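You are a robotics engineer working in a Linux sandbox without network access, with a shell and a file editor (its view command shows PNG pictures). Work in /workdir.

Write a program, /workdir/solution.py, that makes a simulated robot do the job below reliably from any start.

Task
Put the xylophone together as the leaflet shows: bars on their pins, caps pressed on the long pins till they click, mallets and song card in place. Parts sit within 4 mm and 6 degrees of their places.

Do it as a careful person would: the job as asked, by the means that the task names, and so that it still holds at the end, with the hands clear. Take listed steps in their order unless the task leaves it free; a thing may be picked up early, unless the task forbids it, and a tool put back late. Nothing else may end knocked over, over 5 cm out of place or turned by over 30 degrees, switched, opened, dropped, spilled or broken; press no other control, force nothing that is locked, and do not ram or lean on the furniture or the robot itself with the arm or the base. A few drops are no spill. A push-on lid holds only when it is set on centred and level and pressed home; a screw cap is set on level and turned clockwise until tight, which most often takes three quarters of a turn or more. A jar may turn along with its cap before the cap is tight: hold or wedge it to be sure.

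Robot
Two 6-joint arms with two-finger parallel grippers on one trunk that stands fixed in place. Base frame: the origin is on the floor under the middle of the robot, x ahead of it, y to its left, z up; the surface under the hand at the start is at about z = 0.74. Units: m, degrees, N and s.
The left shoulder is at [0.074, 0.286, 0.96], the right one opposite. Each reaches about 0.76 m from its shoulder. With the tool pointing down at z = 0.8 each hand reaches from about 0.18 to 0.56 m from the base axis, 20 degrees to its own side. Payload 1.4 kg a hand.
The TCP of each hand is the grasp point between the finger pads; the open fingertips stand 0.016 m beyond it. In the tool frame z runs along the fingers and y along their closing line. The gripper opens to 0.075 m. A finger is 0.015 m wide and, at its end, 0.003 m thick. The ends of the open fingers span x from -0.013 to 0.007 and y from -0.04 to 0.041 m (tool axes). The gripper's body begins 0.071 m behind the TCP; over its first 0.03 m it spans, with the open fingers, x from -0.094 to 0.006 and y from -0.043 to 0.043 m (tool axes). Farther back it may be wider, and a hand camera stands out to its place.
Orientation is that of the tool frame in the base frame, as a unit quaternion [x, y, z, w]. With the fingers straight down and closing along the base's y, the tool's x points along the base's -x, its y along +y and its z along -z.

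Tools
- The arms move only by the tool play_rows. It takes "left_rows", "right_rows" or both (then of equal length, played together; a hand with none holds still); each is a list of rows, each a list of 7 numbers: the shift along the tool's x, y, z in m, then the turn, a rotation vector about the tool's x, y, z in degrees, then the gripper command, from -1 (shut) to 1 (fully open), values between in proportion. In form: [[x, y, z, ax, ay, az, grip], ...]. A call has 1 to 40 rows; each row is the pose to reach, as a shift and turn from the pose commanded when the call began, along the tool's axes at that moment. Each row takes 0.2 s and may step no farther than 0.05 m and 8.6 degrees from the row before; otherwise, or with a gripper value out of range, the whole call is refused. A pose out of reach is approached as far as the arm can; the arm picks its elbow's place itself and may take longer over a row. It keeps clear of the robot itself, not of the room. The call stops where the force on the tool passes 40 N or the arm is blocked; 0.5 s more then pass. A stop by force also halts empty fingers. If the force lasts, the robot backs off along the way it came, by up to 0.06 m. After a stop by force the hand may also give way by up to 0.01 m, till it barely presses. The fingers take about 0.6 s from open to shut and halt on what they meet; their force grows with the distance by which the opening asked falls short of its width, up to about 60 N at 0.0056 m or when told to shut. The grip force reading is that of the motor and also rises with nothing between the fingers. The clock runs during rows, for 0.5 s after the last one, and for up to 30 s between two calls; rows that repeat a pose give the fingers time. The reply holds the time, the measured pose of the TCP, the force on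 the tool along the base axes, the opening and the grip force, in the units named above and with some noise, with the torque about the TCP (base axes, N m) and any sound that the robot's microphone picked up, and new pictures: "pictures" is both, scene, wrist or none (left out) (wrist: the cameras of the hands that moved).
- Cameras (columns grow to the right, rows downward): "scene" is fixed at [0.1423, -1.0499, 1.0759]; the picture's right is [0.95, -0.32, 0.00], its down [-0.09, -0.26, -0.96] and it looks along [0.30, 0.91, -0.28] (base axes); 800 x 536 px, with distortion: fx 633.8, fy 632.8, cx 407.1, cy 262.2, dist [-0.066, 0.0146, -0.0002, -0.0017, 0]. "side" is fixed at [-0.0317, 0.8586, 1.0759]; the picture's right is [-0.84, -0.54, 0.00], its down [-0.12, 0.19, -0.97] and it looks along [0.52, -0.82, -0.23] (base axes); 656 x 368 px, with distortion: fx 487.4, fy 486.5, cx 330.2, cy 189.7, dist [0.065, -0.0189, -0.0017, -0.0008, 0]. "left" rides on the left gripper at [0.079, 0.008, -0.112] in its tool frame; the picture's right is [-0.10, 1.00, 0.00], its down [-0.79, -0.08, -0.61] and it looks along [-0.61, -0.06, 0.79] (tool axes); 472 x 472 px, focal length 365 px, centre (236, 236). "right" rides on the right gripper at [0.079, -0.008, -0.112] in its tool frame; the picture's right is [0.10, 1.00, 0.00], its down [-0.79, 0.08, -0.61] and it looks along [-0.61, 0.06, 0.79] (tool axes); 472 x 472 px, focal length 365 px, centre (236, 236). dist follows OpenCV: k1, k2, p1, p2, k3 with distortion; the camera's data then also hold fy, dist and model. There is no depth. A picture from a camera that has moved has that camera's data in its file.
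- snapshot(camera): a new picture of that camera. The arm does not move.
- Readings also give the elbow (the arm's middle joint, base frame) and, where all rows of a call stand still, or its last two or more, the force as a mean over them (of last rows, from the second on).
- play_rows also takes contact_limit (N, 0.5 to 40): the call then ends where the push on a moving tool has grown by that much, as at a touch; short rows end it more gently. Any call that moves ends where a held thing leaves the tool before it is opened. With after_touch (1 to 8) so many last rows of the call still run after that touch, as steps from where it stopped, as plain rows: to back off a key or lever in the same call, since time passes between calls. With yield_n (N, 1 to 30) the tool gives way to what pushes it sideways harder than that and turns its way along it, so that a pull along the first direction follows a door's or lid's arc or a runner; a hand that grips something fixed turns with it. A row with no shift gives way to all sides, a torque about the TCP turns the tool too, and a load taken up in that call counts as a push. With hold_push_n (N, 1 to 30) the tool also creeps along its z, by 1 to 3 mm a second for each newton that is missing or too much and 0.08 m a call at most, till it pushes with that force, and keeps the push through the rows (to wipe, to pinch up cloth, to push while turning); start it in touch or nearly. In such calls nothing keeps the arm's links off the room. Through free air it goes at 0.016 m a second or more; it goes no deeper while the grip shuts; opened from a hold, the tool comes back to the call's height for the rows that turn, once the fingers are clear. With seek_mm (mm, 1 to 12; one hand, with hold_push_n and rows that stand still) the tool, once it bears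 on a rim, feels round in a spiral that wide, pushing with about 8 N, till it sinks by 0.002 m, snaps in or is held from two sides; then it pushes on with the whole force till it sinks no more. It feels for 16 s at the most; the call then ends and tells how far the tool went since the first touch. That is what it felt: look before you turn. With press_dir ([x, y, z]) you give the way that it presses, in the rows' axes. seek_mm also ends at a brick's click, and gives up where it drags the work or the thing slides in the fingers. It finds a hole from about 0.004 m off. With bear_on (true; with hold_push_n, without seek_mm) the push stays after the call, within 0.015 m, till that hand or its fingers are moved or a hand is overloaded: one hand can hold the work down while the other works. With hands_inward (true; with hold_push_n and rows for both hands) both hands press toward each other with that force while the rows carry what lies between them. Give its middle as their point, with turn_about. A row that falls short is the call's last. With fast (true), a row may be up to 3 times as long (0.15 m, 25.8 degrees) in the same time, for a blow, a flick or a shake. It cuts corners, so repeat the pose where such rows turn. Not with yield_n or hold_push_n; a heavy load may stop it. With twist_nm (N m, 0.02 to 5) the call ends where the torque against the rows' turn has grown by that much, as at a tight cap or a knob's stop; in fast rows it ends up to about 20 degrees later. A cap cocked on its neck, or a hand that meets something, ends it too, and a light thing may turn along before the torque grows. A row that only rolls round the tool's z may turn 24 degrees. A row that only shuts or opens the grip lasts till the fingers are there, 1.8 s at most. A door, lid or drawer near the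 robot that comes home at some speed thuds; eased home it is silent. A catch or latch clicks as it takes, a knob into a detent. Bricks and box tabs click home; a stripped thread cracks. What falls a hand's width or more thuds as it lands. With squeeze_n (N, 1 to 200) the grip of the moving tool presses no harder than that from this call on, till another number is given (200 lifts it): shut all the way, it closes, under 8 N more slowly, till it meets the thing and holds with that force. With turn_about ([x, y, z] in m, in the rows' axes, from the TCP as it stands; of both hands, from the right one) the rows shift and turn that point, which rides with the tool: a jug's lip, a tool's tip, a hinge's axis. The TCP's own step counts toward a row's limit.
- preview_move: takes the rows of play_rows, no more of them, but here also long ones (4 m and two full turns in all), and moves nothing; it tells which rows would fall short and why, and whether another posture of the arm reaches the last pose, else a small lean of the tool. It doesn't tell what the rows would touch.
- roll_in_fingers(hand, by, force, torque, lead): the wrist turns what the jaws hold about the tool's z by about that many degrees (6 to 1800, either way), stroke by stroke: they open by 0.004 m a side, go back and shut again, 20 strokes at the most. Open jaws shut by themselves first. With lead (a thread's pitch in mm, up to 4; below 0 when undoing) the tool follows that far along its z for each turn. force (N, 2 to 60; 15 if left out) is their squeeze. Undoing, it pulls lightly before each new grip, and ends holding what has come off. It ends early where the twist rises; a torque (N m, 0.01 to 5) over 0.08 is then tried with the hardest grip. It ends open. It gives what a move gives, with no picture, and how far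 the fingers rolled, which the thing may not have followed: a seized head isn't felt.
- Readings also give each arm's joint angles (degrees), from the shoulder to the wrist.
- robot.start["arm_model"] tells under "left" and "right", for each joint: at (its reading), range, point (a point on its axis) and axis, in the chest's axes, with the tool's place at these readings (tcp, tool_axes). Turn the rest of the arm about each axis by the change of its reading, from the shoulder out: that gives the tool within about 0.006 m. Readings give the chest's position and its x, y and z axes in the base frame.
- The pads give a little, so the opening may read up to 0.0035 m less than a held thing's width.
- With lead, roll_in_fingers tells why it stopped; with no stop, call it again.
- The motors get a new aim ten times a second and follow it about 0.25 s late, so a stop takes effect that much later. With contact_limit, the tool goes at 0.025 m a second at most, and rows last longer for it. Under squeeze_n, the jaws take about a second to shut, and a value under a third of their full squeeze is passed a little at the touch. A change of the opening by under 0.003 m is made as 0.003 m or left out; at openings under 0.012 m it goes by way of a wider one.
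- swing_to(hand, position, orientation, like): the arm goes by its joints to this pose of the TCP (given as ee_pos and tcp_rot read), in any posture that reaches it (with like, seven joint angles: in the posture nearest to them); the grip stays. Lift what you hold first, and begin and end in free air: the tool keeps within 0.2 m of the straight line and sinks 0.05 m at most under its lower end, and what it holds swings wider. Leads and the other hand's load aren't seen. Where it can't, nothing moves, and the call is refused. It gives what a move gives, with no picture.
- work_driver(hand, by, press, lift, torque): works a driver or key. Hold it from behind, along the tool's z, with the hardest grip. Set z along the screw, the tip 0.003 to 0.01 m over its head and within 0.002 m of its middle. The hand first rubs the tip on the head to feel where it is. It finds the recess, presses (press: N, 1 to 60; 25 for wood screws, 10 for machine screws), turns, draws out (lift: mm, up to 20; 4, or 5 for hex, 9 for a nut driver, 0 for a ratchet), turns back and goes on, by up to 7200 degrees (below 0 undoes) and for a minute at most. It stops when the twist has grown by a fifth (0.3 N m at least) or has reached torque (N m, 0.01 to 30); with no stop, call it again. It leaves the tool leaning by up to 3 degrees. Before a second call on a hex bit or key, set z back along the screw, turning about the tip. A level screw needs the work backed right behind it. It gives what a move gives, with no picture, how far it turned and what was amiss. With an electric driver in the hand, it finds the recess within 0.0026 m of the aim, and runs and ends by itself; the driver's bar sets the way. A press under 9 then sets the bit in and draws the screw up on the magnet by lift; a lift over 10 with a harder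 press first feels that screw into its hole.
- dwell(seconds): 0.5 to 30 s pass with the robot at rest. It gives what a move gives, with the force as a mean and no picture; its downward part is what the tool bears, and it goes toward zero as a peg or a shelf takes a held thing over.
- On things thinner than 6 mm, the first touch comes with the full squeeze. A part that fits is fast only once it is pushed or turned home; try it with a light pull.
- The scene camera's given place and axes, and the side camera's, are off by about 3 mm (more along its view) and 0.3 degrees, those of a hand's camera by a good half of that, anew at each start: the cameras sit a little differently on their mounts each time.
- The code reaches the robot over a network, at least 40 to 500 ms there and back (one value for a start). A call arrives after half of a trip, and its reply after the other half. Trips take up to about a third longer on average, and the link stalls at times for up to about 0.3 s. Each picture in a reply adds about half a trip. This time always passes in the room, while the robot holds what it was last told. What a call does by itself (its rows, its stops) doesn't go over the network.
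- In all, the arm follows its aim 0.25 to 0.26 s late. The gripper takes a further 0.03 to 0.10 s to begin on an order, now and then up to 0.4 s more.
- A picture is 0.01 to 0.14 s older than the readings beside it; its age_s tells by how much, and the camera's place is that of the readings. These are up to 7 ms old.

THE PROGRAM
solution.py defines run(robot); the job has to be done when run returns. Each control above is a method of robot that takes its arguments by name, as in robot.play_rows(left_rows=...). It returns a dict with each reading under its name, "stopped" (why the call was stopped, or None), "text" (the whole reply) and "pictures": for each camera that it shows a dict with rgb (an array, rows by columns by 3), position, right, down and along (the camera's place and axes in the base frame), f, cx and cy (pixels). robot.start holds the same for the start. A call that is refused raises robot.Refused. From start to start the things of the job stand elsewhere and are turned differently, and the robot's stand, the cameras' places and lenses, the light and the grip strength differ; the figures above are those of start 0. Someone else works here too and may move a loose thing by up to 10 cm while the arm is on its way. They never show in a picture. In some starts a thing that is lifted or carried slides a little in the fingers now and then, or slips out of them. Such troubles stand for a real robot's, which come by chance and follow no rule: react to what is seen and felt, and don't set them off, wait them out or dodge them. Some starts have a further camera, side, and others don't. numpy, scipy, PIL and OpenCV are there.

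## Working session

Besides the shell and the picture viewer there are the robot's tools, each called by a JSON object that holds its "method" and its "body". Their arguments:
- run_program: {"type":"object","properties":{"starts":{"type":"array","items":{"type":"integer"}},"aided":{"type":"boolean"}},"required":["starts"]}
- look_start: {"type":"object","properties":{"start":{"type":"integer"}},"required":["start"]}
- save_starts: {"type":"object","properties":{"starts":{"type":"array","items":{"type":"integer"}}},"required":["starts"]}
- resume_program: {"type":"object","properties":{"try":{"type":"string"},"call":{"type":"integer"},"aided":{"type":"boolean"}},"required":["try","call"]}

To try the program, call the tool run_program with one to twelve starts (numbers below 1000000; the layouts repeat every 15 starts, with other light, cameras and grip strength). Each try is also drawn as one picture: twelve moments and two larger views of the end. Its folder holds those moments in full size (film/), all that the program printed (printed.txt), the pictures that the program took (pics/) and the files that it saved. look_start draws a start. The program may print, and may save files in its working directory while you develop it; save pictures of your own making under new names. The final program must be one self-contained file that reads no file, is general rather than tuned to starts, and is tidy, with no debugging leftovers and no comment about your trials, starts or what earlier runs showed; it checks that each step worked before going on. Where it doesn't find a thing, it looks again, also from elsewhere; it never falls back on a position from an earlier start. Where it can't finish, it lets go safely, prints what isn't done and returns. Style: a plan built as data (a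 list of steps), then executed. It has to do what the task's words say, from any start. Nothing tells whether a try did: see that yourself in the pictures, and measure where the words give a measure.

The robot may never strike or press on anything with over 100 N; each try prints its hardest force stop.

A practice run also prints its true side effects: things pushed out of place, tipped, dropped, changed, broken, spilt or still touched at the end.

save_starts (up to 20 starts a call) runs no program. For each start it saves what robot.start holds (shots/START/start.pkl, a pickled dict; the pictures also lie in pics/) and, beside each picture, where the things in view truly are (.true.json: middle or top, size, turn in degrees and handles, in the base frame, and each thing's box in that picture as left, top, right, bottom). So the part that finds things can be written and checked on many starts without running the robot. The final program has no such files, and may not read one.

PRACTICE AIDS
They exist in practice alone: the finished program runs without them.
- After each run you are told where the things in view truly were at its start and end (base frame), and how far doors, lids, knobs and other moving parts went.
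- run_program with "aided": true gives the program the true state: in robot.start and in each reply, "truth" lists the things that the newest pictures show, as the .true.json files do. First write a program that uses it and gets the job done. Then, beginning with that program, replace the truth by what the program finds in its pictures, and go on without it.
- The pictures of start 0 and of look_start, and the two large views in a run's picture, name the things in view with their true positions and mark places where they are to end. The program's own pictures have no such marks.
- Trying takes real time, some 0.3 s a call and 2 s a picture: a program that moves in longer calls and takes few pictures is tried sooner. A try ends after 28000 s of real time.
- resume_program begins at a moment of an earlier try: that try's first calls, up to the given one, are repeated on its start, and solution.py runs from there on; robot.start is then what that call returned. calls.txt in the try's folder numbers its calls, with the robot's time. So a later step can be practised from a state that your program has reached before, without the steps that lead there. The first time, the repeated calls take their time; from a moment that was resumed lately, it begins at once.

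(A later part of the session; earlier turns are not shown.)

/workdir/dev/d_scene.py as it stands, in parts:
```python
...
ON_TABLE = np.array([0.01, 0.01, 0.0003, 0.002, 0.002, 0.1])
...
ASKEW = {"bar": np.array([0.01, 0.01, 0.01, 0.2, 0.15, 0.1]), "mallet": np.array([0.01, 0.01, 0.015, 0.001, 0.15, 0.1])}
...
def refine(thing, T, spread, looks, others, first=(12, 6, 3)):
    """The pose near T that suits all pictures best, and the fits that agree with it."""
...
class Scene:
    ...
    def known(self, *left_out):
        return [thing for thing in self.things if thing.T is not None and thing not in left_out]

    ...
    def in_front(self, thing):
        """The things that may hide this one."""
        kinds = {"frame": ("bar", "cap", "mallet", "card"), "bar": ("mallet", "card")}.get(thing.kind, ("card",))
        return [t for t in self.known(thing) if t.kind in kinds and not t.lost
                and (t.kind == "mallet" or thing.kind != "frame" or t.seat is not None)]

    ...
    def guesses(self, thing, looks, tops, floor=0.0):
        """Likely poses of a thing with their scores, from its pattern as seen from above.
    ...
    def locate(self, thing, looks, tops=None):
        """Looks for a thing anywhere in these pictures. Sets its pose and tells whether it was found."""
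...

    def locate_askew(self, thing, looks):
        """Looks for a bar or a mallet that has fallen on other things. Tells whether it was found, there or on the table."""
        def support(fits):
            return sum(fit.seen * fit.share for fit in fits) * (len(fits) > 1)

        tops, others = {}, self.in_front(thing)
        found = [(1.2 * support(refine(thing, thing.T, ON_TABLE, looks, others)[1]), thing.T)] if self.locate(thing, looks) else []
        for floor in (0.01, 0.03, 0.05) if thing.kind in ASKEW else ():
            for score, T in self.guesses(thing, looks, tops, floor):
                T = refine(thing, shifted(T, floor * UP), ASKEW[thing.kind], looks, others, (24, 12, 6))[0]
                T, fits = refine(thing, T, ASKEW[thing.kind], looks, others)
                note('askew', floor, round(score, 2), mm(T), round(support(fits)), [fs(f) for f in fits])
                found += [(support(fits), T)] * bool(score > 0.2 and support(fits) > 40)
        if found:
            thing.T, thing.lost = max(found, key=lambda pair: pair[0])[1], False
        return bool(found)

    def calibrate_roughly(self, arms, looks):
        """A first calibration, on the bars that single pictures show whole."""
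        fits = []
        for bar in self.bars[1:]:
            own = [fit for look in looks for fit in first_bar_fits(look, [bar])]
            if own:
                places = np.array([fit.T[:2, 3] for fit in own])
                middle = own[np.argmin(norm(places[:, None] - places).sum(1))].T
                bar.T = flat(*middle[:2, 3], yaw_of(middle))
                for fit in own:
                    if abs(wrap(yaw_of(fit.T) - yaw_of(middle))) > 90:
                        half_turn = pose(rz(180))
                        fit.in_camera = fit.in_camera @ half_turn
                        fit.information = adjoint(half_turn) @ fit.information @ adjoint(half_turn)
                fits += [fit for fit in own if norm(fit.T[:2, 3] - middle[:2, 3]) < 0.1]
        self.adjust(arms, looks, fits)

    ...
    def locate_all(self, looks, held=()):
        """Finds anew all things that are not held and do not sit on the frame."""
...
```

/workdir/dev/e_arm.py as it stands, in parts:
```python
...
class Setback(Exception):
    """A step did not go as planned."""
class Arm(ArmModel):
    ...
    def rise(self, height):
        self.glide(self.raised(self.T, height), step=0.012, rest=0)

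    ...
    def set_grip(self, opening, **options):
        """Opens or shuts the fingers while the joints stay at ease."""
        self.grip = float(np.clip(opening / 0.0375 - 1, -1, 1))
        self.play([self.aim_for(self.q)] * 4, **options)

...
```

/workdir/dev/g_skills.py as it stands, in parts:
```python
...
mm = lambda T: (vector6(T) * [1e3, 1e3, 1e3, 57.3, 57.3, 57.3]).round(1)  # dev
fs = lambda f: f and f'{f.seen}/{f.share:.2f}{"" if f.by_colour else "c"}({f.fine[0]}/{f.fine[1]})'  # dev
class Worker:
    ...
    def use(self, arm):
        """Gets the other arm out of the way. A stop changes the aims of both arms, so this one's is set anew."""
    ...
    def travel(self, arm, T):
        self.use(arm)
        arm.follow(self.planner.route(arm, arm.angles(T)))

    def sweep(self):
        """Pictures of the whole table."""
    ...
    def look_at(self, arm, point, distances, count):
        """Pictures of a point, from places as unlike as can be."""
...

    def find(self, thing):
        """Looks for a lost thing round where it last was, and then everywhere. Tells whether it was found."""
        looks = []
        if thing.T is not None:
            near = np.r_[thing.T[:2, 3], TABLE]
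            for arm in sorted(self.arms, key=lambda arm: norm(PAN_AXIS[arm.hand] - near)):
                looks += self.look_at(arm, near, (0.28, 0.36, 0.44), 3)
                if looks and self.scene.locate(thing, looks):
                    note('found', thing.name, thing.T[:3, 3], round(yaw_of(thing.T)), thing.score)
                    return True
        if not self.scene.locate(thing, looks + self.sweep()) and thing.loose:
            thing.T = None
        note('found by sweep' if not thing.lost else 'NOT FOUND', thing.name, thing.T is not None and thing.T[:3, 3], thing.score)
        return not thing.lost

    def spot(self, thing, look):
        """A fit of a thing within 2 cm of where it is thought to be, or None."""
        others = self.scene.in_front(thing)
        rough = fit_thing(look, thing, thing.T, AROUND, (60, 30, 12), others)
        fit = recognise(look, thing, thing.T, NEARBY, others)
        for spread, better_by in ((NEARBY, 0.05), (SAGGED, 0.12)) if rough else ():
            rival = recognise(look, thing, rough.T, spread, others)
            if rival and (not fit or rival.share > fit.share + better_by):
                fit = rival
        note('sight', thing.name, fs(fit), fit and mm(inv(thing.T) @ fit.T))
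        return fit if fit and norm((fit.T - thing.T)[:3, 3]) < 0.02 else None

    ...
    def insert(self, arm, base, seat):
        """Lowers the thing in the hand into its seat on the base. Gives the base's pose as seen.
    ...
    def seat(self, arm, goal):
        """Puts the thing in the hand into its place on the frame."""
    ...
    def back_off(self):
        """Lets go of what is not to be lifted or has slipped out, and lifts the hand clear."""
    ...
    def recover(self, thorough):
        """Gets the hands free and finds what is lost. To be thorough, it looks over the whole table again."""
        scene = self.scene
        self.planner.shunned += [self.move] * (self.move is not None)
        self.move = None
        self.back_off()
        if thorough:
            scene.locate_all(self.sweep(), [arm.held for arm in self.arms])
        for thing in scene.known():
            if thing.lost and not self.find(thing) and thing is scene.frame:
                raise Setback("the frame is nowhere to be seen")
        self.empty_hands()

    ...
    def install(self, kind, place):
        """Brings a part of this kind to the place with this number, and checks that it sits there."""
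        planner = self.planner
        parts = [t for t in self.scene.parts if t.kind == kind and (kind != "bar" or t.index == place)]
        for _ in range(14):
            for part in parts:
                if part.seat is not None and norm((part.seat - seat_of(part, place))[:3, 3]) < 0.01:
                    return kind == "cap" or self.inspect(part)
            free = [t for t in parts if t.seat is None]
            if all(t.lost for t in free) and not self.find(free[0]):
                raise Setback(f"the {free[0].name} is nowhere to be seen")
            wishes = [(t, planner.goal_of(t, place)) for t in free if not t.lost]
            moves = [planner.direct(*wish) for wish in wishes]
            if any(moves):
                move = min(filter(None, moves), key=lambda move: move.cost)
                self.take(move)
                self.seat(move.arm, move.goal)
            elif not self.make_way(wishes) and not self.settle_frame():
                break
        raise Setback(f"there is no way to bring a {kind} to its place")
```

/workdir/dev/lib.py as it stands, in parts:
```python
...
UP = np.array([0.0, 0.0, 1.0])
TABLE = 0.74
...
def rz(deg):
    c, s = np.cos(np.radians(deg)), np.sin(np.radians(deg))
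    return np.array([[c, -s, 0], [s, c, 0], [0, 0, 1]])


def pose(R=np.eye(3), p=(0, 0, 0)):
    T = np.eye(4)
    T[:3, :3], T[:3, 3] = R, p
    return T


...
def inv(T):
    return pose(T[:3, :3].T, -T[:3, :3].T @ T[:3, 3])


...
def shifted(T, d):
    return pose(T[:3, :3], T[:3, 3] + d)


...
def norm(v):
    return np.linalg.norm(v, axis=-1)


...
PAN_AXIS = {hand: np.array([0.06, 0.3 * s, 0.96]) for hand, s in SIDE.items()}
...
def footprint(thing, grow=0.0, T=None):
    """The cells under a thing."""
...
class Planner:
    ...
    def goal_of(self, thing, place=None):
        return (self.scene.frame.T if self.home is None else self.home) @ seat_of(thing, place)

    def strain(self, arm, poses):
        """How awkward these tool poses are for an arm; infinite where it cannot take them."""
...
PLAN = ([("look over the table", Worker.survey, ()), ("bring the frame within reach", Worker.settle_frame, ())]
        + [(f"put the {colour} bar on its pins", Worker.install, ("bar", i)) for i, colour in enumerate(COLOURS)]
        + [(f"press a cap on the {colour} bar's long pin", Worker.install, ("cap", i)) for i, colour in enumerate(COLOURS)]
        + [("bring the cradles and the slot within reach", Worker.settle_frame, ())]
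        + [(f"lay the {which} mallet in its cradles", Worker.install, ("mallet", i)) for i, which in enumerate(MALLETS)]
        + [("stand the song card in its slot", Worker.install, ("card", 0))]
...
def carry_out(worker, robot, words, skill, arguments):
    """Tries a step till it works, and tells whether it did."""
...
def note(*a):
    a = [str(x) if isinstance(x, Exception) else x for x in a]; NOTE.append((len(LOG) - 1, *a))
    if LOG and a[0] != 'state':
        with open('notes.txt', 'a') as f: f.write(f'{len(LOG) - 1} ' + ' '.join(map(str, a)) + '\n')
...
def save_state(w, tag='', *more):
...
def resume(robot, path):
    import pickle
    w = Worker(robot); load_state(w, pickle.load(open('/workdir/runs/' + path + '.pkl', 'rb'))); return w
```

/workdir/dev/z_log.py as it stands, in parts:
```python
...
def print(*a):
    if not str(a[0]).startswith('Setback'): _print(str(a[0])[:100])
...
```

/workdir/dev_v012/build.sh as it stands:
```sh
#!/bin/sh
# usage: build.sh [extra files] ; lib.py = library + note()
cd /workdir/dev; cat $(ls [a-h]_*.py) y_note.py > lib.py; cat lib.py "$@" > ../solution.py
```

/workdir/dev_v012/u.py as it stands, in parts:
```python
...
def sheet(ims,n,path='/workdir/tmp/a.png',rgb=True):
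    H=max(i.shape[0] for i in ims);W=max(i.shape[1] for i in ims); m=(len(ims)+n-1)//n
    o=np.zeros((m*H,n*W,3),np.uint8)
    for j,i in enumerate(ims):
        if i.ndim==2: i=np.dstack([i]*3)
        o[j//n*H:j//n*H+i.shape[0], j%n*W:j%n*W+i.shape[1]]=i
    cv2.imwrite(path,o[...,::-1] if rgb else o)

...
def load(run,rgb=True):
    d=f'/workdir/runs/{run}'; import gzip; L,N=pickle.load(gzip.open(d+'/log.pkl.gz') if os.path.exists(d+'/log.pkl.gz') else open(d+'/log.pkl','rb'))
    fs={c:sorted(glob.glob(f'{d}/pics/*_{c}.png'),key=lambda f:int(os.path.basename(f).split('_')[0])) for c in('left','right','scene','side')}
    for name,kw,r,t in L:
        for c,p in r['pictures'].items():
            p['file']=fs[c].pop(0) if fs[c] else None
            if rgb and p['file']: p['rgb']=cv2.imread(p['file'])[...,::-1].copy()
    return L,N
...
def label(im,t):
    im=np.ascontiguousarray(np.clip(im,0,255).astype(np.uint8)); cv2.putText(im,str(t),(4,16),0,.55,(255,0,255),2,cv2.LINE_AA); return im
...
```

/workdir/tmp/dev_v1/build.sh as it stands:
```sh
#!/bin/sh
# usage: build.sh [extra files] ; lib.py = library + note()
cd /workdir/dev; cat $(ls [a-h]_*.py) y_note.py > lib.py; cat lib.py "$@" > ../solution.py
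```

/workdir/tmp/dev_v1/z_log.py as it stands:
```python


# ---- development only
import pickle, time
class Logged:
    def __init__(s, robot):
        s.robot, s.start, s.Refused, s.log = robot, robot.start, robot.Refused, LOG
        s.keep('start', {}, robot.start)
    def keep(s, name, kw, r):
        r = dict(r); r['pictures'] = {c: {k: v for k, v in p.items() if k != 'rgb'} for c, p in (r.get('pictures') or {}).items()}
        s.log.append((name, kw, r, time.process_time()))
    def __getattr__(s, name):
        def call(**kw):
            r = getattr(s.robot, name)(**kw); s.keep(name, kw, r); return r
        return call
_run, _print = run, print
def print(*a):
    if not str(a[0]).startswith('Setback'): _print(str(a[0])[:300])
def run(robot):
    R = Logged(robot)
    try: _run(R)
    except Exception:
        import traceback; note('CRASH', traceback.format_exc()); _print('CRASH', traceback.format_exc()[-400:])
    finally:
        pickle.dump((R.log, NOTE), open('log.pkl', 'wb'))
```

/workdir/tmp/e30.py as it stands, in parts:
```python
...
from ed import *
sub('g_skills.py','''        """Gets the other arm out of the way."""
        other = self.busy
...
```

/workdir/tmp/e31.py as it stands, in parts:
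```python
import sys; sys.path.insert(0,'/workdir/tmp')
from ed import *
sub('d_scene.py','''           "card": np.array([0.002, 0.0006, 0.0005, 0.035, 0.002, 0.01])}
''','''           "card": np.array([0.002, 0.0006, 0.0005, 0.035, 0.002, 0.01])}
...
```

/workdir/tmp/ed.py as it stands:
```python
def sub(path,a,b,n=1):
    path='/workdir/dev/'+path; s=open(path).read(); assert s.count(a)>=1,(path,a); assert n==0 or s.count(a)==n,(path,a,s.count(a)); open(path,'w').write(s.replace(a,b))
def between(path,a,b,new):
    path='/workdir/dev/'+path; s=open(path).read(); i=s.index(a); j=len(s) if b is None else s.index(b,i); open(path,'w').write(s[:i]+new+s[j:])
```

```bash
cd /workdir; cat > tmp/e32.py <<'E'
import sys; sys.path.insert(0,'/workdir/tmp')
from ed import *
between('d_scene.py','    def locate_askew','    def calibrate_roughly','''    def locate_fallen(self, thing, looks):
        """Looks for a thing on the table and, if it is a bar or a mallet, also askew on others. Tells whether it was found."""
        def support(fits):
            return sum(fit.seen * fit.share for fit in fits) * (len(fits) > 1)

        self.locate(thing, looks)
        if thing.kind in ASKEW:
            tops, others = {}, self.in_front(thing)
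            best = 40 if thing.lost else 1.2 * support(refine(thing, thing.T, ON_TABLE, looks, others)[1])
            note('flat', thing.lost, round(best))
            for floor in (0.01, 0.03, 0.05):
                for score, T in self.guesses(thing, looks, tops, floor):
                    T = refine(thing, shifted(T, floor * UP), ASKEW[thing.kind], looks, others, (24, 12, 6))[0]
                    T, fits = refine(thing, T, ASKEW[thing.kind], looks, others)
                    note('askew', floor, round(score, 2), mm(T), round(support(fits)), [fs(f) for f in fits])
                    if score > 0.2 and support(fits) > best:
                        best, thing.T, thing.lost = support(fits), T, False
        return not thing.lost

''')
between('g_skills.py','    def find(self, thing)','    def spot(','''    def find(self, thing, fallen=False):
        """Looks for a lost thing round where it last was, and then everywhere. Tells whether it was found."""
        looks, scene = [], self.scene
        if thing.T is not None:
            near = np.r_[thing.T[:2, 3], TABLE]
            for arm in sorted(self.arms, key=lambda arm: norm(PAN_AXIS[arm.hand] - near)):
                looks += self.look_at(arm, near, (0.28, 0.36, 0.44), 5 if fallen else 3)
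                if looks and (scene.locate_fallen if fallen else scene.locate)(thing, looks):
                    note('found', thing.name, mm(thing.T), thing.score)
                    return True
        looks += self.sweep()
        if not (scene.locate(thing, looks) or scene.locate_fallen(thing, looks)) and thing.loose:
            thing.T = None
        note('found by sweep' if not thing.lost else 'NOT FOUND', thing.name, thing.T is not None and mm(thing.T), thing.score)
        return not thing.lost

''')
sub('g_skills.py','''        scene = self.scene
        self.planner.shunned += [self.move] * (self.move is not None)
        self.move = None
        self.back_off()
        if thorough:
            scene.locate_all(self.sweep(), [arm.held for arm in self.arms])
        for thing in scene.known():
            if thing.lost and not self.find(thing) and thing is scene.frame:
''','''        scene, held = self.scene, [arm.held for arm in self.arms]
        self.planner.shunned += [self.move] * (self.move is not None)
        self.move = None
        self.back_off()
        if thorough:
            scene.locate_all(self.sweep(), held)
        for thing in scene.known():
            if thing.lost and not self.find(thing, thing in held) and thing is scene.frame:
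''')
E
python3 tmp/e32.py; cat > dev/exp12.py <<'E'

def run(robot):
    w = resume(robot, STATE); sc, pl = w.scene, w.planner; rng = np.random.default_rng(SEED); done = set(); seat = Worker.seat
    def dropping(self, arm, goal):
        t = arm.held
        if t in done or t.kind not in ('bar', 'mallet'): return seat(self, arm, goal)
        done.add(t)
        for _ in range(50):
            G = pose(rz(rng.uniform(-40, 40)) @ goal[:3, :3], goal[:3, 3] + np.r_[rng.uniform(-.06, .06, 2), rng.uniform(.04, .06)])
            if np.isfinite(pl.strain(arm, (G @ inv(arm.hold))[None])[0]): break
        self.travel(arm, G @ inv(arm.hold)); note('DROP', t.name, mm(G)); arm.set_grip(arm.opening + .02); arm.rise(.02); arm.set_grip(0)
        raise Setback('dropped')
    Worker.seat = dropping
    for step in PLAN[FIRST:]:
        if 'cap' in step[0] or 'card' in step[0] or 'still' in step[0]: continue
        ok = carry_out(w, robot, *step); save_state(w, step[0] + str(ok))
    w.use(None)
STATE, SEED, FIRST, TRIES = '018_start86/state_178', 1, 3, 4
E
cd dev; ./build.sh exp12.py z_log.py; python3 -c "import lib"
```

```text
(no output)
```

{"method": "resume_program", "body": {"try": "018_start86", "call": 178}}

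```text
start 86: the program ran to its end; ended at 3390 s after 1712 calls; force stops 0; side effects: none; picture: runs/020_start86/film.png
truly, at the start (base frame, m): xylophone frame middle [0.355, 0.045, 0.769], turned 1.0 degrees; xylophone bar middle [0.568, 0.395, 0.745], turned 73.0 degrees; xylophone bar middle [0.74, -0.332, 0.745], turned 14.0 degrees; xylophone bar middle [0.59, 0.197, 0.745], turned -5.0 degrees; xylophone bar middle [0.471, -0.232, 0.745], turned -83.0 degrees; xylophone bar middle [0.308, 0.307, 0.745], turned 72.0 degrees; xylophone bar middle [0.373, -0.16, 0.745], turned -53.0 degrees; xylophone bar middle [0.491, 0.62, 0.745], turned -19.0 degrees; xylophone bar middle [0.618, -0.156, 0.745], turned -81.0 degrees; xylophone mallet middle [0.491, -0.243, 0.757], turned 128.0 degrees; xylophone mallet middle [0.453, -0.486, 0.748], turned -32.0 degrees; song card middle [0.576, 0.497, 0.781], turned 6.0 degrees; pin cap middle [0.407, 0.274, 0.747], turned -32.0 degrees; pin cap middle [0.644, 0.155, 0.747], turned -86.0 degrees; pin cap middle [0.635, 0.307, 0.747], turned -60.0 degrees; pin cap middle [0.552, 0.291, 0.747], turned -7.0 degrees
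truly, at the end (base frame, m): xylophone frame middle [0.401, 0.082, 0.769], turned 2.0 degrees; xylophone bar middle [0.259, 0.093, 0.781], turned 2.0 degrees; xylophone bar middle [0.3, 0.094, 0.781], turned -177.0 degrees; xylophone bar middle [0.339, 0.096, 0.781], turned 3.0 degrees; xylophone bar middle [0.333, 0.109, 0.799], turned 6.0 degrees; xylophone bar middle [0.419, 0.099, 0.781], turned -178.0 degrees; xylophone bar middle [0.443, 0.064, 0.788], turned 95.0 degrees; xylophone bar middle [0.499, 0.1, 0.781], turned -178.0 degrees; xylophone bar middle [0.539, 0.103, 0.781], turned 2.0 degrees; xylophone mallet middle [0.489, 0.0, 0.776], turned 9.0 degrees; xylophone mallet middle [0.547, -0.003, 0.767], turned 10.0 degrees; song card middle [0.576, 0.497, 0.781], turned 6.0 degrees; pin cap middle [0.407, 0.274, 0.747], turned -32.0 degrees; pin cap middle [0.666, 0.173, 0.747], turned -91.0 degrees; pin cap middle [0.635, 0.307, 0.747], turned -60.0 degrees; pin cap middle [0.552, 0.291, 0.747], turned -7.0 degrees
```

```bash
cd /workdir; grep -E 'DROP|SETBACK|found|FOUND|flat|saved|GRASP|CRASH' runs/020_start86/notes.txt | grep -v dropped | tr -s ' ' | cut -c1-140 | head -90
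```

```text
29 found orange bar [ 638. -347.7 740. -0.2 0.1 137.9] [244, 208]
29 GRASP orange bar right [ 0.638 -0.3477 0.74 ] tilt 30 cost 2.4 to [0.3007 0.0929 0.7757]
42 DROP orange bar [354.7 50.2 834.7 0. 0. 92.8]
61 flat True 40
61 found orange bar [408.9 31.3 770. 9.5 -11.9 96.9] []
61 GRASP orange bar left [0.4089 0.0313 0.77 ] tilt 4 cost 1.3 to [0.3007 0.0929 0.7757]
85 saved put the orange bar on its pinsTrue 486
85 GRASP yellow bar left [0.4379 0.3485 0.74 ] tilt 10 cost 1.3 to [0.3411 0.0941 0.7757]
96 DROP yellow bar [ 331.9 133.5 823.9 -0. -0. -103.1]
112 flat True 40
112 found yellow bar [329.8 152. 779.4 4.2 21.7 29.2] []
112 GRASP yellow bar left [0.3298 0.152 0.7794] tilt 14 cost 2.8 to [0.3411 0.0941 0.7757]
136 saved put the yellow bar on its pinsTrue 569
136 GRASP mallet 1 right [ 0.4489 -0.1927 0.7574] tilt 10 cost 0.3 to [ 0.232 -0.1178 0.7507]
154 GRASP green bar right [ 0.4699 -0.2339 0.7401] tilt 20 cost 1.5 to [0.3812 0.0967 0.7757]
164 DROP green bar [324.5 127.1 826.5 0. 0. 96.1]
184 flat True 40
184 found green bar [323. 126.6 787.9 21.7 24.5 94. ] []
184 GRASP green bar left [0.323 0.1266 0.7879] tilt 31 cost 3.2 to [0.3812 0.0967 0.7757]
211 SETBACK put the green bar on its pins the left arm was stopped: stopped in row 2 (left hand): the held thing left the tool; the commande
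226 flat True 40
226 found green bar [337.3 88.4 775.4 -82.6 -41.2 36.5] []
226 SETBACK put the green bar on its pins there is no way to bring a bar to its place
364 flat True 40
364 found by sweep green bar [340.2 99.3 798.6 -70.8 -30.9 42.8] []
364 GRASP green bar left [0.3402 0.0993 0.7986] tilt 77 cost 7.0 to [0.315 0.4 0.74 ]
373 SETBACK put the green bar on its pins the fingers missed the green bar
373 saved put the green bar on its pinsFalse 1008
373 GRASP teal bar left [0.3106 0.3083 0.74 ] tilt 0 cost 0.1 to [0.4209 0.0977 0.7756]
384 DROP teal bar [ 455.5 74.1 824.7 0. -0. -101.7]
466 flat True 40
466 found by sweep green bar [334. 110.4 798.1 -51.1 -17.1 35.1] []
478 flat True 40
478 found teal bar [437.9 53.8 775.7 -2.1 -5.3 71. ] []
478 GRASP teal bar left [0.4379 0.0538 0.7757] tilt 18 cost 1.4 to [0.4209 0.0977 0.7756]
518 saved put the teal bar on its pinsTrue 1260
518 GRASP blue bar right [ 0.3733 -0.1605 0.7401] tilt 30 cost 2.4 to [0.4601 0.097 0.7757]
531 DROP blue bar [448.5 61.4 820.9 0. 0. 62.1]
550 flat True 40
550 found blue bar [450.1 63.6 789.5 -73.1 -71.8 64.5] []
550 SETBACK put the blue bar on its pins there is no way to bring a bar to its place
550 SETBACK put the blue bar on its pins there is no way to bring a bar to its place
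686 flat True 40
686 found by sweep green bar [332.7 112.9 796.8 -17.7 -5.5 37.2] []
763 flat True 40
763 found by sweep blue bar [451.2 63. 781.3 -0.4 -0.7 87.9] []
763 GRASP blue bar left [0.4512 0.063 0.7813] tilt 10 cost 3.0 to [0.461 0.0988 0.7756]
767 SETBACK put the blue bar on its pins the blue bar is not where it was
767 saved put the blue bar on its pinsFalse 1714
767 GRASP purple bar left [0.4962 0.6215 0.74 ] tilt 30 cost 1.2 to [0.501 0.1001 0.7756]
779 DROP purple bar [474.7 98.3 835.2 0. 0. -68.1]
858 flat True 40
858 found by sweep blue bar [449.7 63.7 781. 3.1 3.7 89.7] []
871 flat True 40
871 found purple bar [473.5 83.3 783.3 14. -14.2 102.5] []
871 GRASP purple bar left [0.4735 0.0833 0.7833] tilt 3 cost 2.9 to [0.501 0.1001 0.7756]
912 saved put the purple bar on its pinsTrue 1962
912 GRASP pink bar right [ 0.6183 -0.1592 0.7401] tilt 20 cost 0.9 to [ 0.415 -0.125 0.74 ]
930 GRASP pink bar left [ 0.413 -0.127 0.74 ] tilt 30 cost 2.6 to [0.5397 0.0987 0.7757]
943 DROP pink bar [566.7 103.6 821.2 0. 0. -51.5]
958 flat False 426
958 found pink bar [639.2 141.3 740.2 -0. 0. 144.5] [297, 210]
958 GRASP pink bar left [0.6392 0.1413 0.7402] tilt 30 cost 1.8 to [0.44 0.35 0.74]
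974 GRASP pink bar left [0.4362 0.3487 0.74 ] tilt 10 cost 2.7 to [0.5397 0.0987 0.7757]
999 saved put the pink bar on its pinsTrue 2111
999 saved bring the cradles and the slot within reachTrue 2111
999 GRASP mallet 2 right [ 0.5068 -0.5241 0.7508] tilt 22 cost 0.3 to [ 0.5565 -0.0068 0.7698]
1013 DROP mallet 2 [589.7 6.7 828.1 0. 0. 11.6]
1031 flat False 0
1031 found mallet 2 [602.5 0.7 756. -1.8 12.9 6.1] [6, 2]
1031 GRASP mallet 1 right [ 0.2291 -0.1184 0.7508] tilt 22 cost 1.3 to [ 0.5565 -0.0068 0.7698]
1044 DROP mallet 1 [557.7 -5.5 824.9 0. 0. 28.9]
1059 flat False 252
1059 found mallet 1 [ 588.7 -140.1 750.7 -0. -1.9 -1.8] [170, 50]
1059 GRASP mallet 1 right [ 0.5887 -0.1401 0.7507] tilt 22 cost 0.9 to [ 0.5565 -0.0068 0.7698]
1205 SETBACK lay the first mallet in its cradles the mallet 1 is not seen in its seat
1340 flat True 40
1340 found by sweep green bar [341. 101.3 810.8 -36.8 -12.6 36.1] []
1417 flat True 40
1417 found by sweep blue bar [436.3 64.7 791. 8.4 9.4 87.3] []
1493 SETBACK lay the first mallet in its cradles the mallet 1 is not seen in its seat
1493 saved lay the first mallet in its cradlesFalse 2961
1493 SETBACK lay the second mallet in its cradles there is no way to bring a mallet to its place
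1493 SETBACK lay the second mallet in its cradles there is no way to bring a mallet to its place
1493 SETBACK lay the second mallet in its cradles there is no way to bring a mallet to its place
1629 flat True 40
1629 found by sweep green bar [335.6 107.7 798.2 -69.6 -23.8 32.4] []
1708 flat True 40
1708 found by sweep blue bar [435.4 64.4 791.7 8.2 8.8 87.5] []
1708 GRASP mallet 2 right [0.6131 0.0053 0.7509] tilt 47 cost 6.8 to [ 0.415 -0.109 0.7507]
```

```bash
cd /workdir; grep -E '^(184|550|1031) askew' runs/020_start86/notes.txt | tr -s ' ' | cut -c1-200; grep -n snapshot runs/020_start86/calls.txt | awk -F: '$1>178+172 && $1<178+190 || $1>178+538 && $1<178+552 || $1>178+1020 && $1<178+1032' | cut -d' ' -f1 | tr '\n' ' '; python3 - <<'E'
import sys; sys.path.insert(0,'/workdir/dev')
from u import *
L,N=load('020_start86',False)
print([i for i,l in enumerate(L) if l[0]=='snapshot' and (172<i<212 or 538<i<552 or 1020<i<1032)])
print(len([l for l in L if l[0]=='snapshot']), len(glob.glob('/workdir/runs/020_start86/pics/*.png')))
E
```

```text
184 askew 0.01 0.39 [324.5 126.9 786.9 -3.3 -5. 96.4] 321 ['110/1.00(0/0)', '104/0.95(0/0)', '86/1.00(0/0)', '51/0.53(18/19)']
184 askew 0.01 0.34 [323. 126.6 787.9 21.7 24.5 94. ] 335 ['105/0.95(0/0)', '96/0.87(0/0)', '89/1.00(0/0)', '78/0.80(6/20)']
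184 askew 0.03 0.64 [324.5 126.9 786.9 -3.1 -4.8 96.4] 320 ['110/1.00(0/0)', '104/0.95(0/0)', '86/1.00(0/0)', '50/0.52(17/19)']
184 askew 0.03 0.54 [321.9 126.3 789.4 25.2 27.1 93.7] 330 ['105/0.95(0/0)', '95/0.86(0/0)', '89/1.00(0/0)', '76/0.77(3/21)']
184 askew 0.05 0.91 [322.1 127.3 790.4 21. 24.8 93.4] 267 ['106/0.96(0/0)', '90/0.99(0/0)', '78/0.80(6/20)', '31/0.41(1/10)']
184 askew 0.05 0.73 [324.5 126.9 786.9 -3.4 -5.2 96.4] 322 ['110/1.00(0/0)', '106/0.96(0/0)', '86/1.00(0/0)', '48/0.50(15/18)']
550 askew 0.01 0.48 [467.4 55.8 751.7 -18. -38.4 87.8] 0 ['90/0.90(0/0)']
550 askew 0.01 0.41 [466.9 49.9 750.7 -25.2 -25.3 85.7] 0 ['85/0.85(0/0)']
550 askew 0.03 0.56 [441. 63.7 788.8 -22.3 -25.3 85.3] 163 ['63/0.48(16/37)', '46/0.47(9/25)', '84/0.84(0/0)', '44/0.60(0/0)', '34/0.41(12/18)']
550 askew 0.03 0.45 [446.2 55.1 785.4 -10. -22.3 90.3] 91 ['84/0.84(0/0)', '39/0.53(0/0)']
550 askew 0.05 0.56 [450.1 63.6 789.5 -73.1 -71.8 64.5] 297 ['114/0.95(16/20)', '77/0.77(23/28)', '95/0.95(0/0)', '53/0.74(0/0)']
550 askew 0.05 0.43 [447.9 63.5 784.9 -29. -36.1 84.8] 111 ['88/0.88(0/0)', '49/0.68(0/0)']
1031 askew 0.01 0.57 [602.5 0.7 756. -1.8 12.9 6.1] 58 ['21/0.60(0/0)', '48/0.58(0/0)', '38/0.46(0/0)']
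1031 askew 0.01 0.4 [ 375. 69. 763. -0. -0. -108.] 0 []
1031 askew 0.03 0.42 [396. 63. 783. -0. -0. -92.] 0 []
1031 askew 0.03 0.41 [482.3 69.1 767.1 -4.3 -4.5 -96. ] 26 ['20/0.54(0/0)', '35/0.42(0/0)']
1031 askew 0.05 0.37 [468. 147. 803. 0. 0. 4.] 0 []
1031 askew 0.05 0.32 [558. 123. 803. -0. 0. 96.] 0 []
353:353 355:355 357:357 360:360 362:362 365:365 720:720 722:722 724:724 726:726 728:728 1201:1201 1203:1203 1205:1205 1207:1207 1209:1209 [175, 177, 179, 182, 184, 187, 193, 196, 198, 202, 205, 208, 542, 544, 546, 548, 550, 1023, 1025, 1027, 1029, 1031]
597 598
```

```bash
cd /workdir; cat > tmp/x4.py <<'E'
import sys; sys.path.insert(0,'/workdir/dev')
from u import *; import lib; from lib import *
L,N=load(sys.argv[1],False); idx=[i for i,l in enumerate(L) if l[0]=='snapshot']
fs_=sorted(glob.glob(f'/workdir/runs/{sys.argv[1]}/pics/*.png'),key=lambda f:int(os.path.basename(f).split('_')[0]))[-len(idx):]
S=dict(zip(idx,fs_))
sheet([label(cv2.imread(S[int(k)])[:330,40:432,::-1],k) for k in sys.argv[2:]],4)
E
python3 tmp/x4.py 020_start86 177 184 196 208 544 548 1025 1029; awk '$1>=184 && $1<=212' runs/020_start86/notes.txt | grep -v 'askew\| base'| tr -s ' ' | cut -c1-150
```

```text
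184 flat True 40
184 found green bar [323. 126.6 787.9 21.7 24.5 94. ] []
184 GRASP green bar left [0.323 0.1266 0.7879] tilt 31 cost 3.2 to [0.3812 0.0967 0.7757]
187 sight green bar 64/0.60(16/32) [ 0.7 2.5 -0.9 -0. -0.1 0.4]
192 shut 0.0248 [ 0.3 0.5 -0.6 0.2 0.2 0.1]
193 held green bar None None None None
196 held green bar None None None None
198 held green bar 36/0.55c(36/65) [-0.9 -0.9 -0.7 -0.1 -1.8 -0.7] 28/0.52(17/38) [-1.4 -0.9 -0.2 -0.3 -1.8 -0.4]
198 line 3.3 0.74 1.61
202 held green bar None None None None
202 line 0.73 0.28 0.81
203 lowered True (0, 0) [ 0. -0.1 24.2 -0.8 -1.5 0.3]
204 TRY green bar 1.5 [ 0.1 -0.6 22.5 -0.2 -0.3 -0. ]
204 MISS green bar 22
208 held green bar None None None None
208 line 5.79 0.02 0.86
211 EVENT stopped in row 2 (left hand): the held thing left the tool; the commanded pose is now the measured one None
211 SETBACK put the green bar on its pins the left arm was stopped: stopped in row 2 (left hand): the held thing left the tool; the commanded pose is 
212 LET GO green bar [0.3892 0.0939 0.8047] 0.0
```

View /workdir/tmp/a.png

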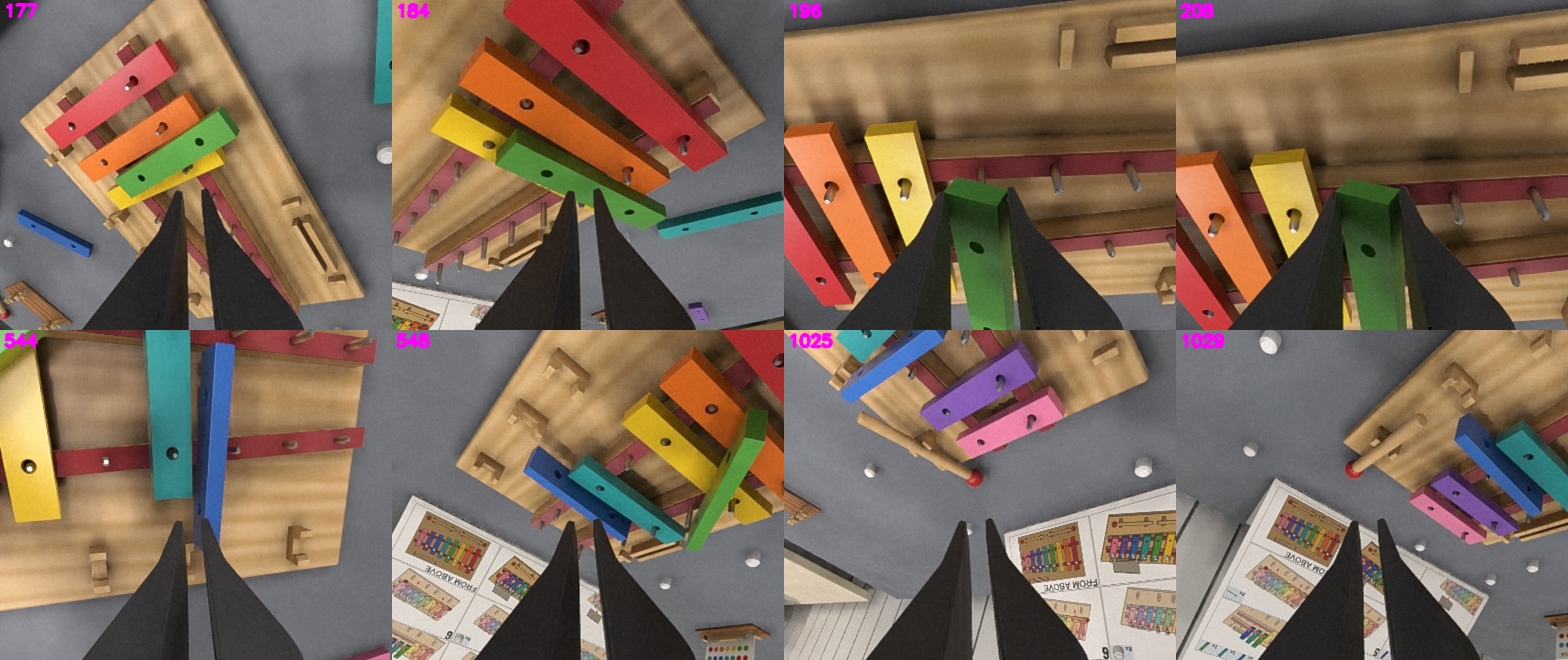

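```bash
cd /workdir; cat > tmp/e33.py <<'E'
import sys; sys.path.insert(0,'/workdir/tmp')
from ed import *
sub('d_scene.py','''        def support(fits):
            return sum(fit.seen * fit.share for fit in fits) * (len(fits) > 1)
''','''        def support(T, fits):
            return sum(fit.seen * fit.share for fit in fits) * (len(fits) > 1) * (1 - 0.2 * np.arccos(min(T[2, 2], 1)))
''')
sub('d_scene.py','''best = 40 if thing.lost else 1.2 * support(refine(thing, thing.T, ON_TABLE, looks, others)[1])''','''best = 40 if thing.lost else max(40, 1.2 * support(*refine(thing, thing.T, ON_TABLE, looks, others)))''')
sub('d_scene.py','support(fits)','support(T, fits)',0)
sub('g_skills.py','''            wishes = [(t, planner.goal_of(t, place)) for t in free if not t.lost]
''','''            free = [t for t in free if not t.lost]
            fallen = [t for t in free if (footprint(t) & footprint(self.scene.frame, -0.005)).any()]
            wishes = [(t, planner.goal_of(t, place)) for t in fallen or free]
''')
E
python3 tmp/e33.py; cd dev; grep -n 'class Box' -A14 b_things.py | head -30; ./build.sh z_log.py; cd ..; timeout 500 python3 tmp/fake.py 3 0.1 2>&1 | tail -5
```

```text
24:class Box:
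25-    def __init__(self, centre, half, yaw=0.0):
26-        self.T, self.half = pose(rz(yaw), centre), np.array(half, float)
27-        self.corners = apply(self.T, self.half * [(x, y, z) for x in (-1, 1) for y in (-1, 1) for z in (-1, 1)])
28-
29-    def distance(self, points):
30-        """Signed distance of points, which are given in the axes of the box's thing."""
31-        d = np.abs((points - self.T[:3, 3]) @ self.T[:3, :3]) - self.half
32-        return norm(np.maximum(d, 0)) + np.minimum(d.max(-1), 0)
33-
34-
35-def box_edges(box, spacing=0.003):
36-    """Points on a box's edges, each with the edge's run and the normals of the two faces that meet there."""
37-    rows, R = [], box.T[:3, :3].T
38-    for a in range(3):
                                                        ~~~~~~^^^^^^^^^^^^^^^^^^^^^^^^^^^^^^^^^^^^^^^^^
  File "/workdir/dev/lib.py", line 880, in refine
    return T, [fit for fit in fits if fit.miss < 60]
                                      ^^^^^^^^
AttributeError: 'Ft' object has no attribute 'miss'
```

```bash
cd /workdir; sed -i 's/footprint(self.scene.frame, -0.005)/footprint(self.scene.frame)/' dev/g_skills.py; grep -n 'locate' tmp/fake.py | cut -c1-160; sed -i 's/^\(.*\)Scene.locate *=\(.*\)$/&/' tmp/fake.py; grep -n 'class Ft' tmp/fake.py
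```

```text
41:def locate(sc,t,looks,tops=None):
46:Scene.locate=locate
35:class Ft:
```

```bash
cd /workdir; sed -i 's/^Scene.locate=locate/Scene.locate=Scene.locate_fallen=locate/' tmp/fake.py; cd dev; ./build.sh z_log.py; cd ..; (timeout 500 python3 tmp/fake.py 3 0.1 2>&1 | tail -3 | cut -c1-300) & (timeout 500 python3 tmp/fake.py 8 0.3 2>&1 | tail -3| cut -c1-300); wait
```

```text
Setback: the fingers missed the purple bar.
Not done: put the purple bar on its pins; put the pink bar on its pins; press a cap on the red bar's long pin; press a cap on the orange bar's long pin; press a cap on the yellow bar's long pin; press a cap on the green bar's long pin; press a cap on the teal bar's long pin; press a cap on the blue 
3 1083 41
Setback: the fingers missed the pink bar.
Not done: bring the frame within reach; put the red bar on its pins; put the orange bar on its pins; put the yellow bar on its pins; put the green bar on its pins; put the teal bar on its pins; put the blue bar on its pins; put the purple bar on its pins; put the pink bar on its pins; press a cap on
8 262 69
```

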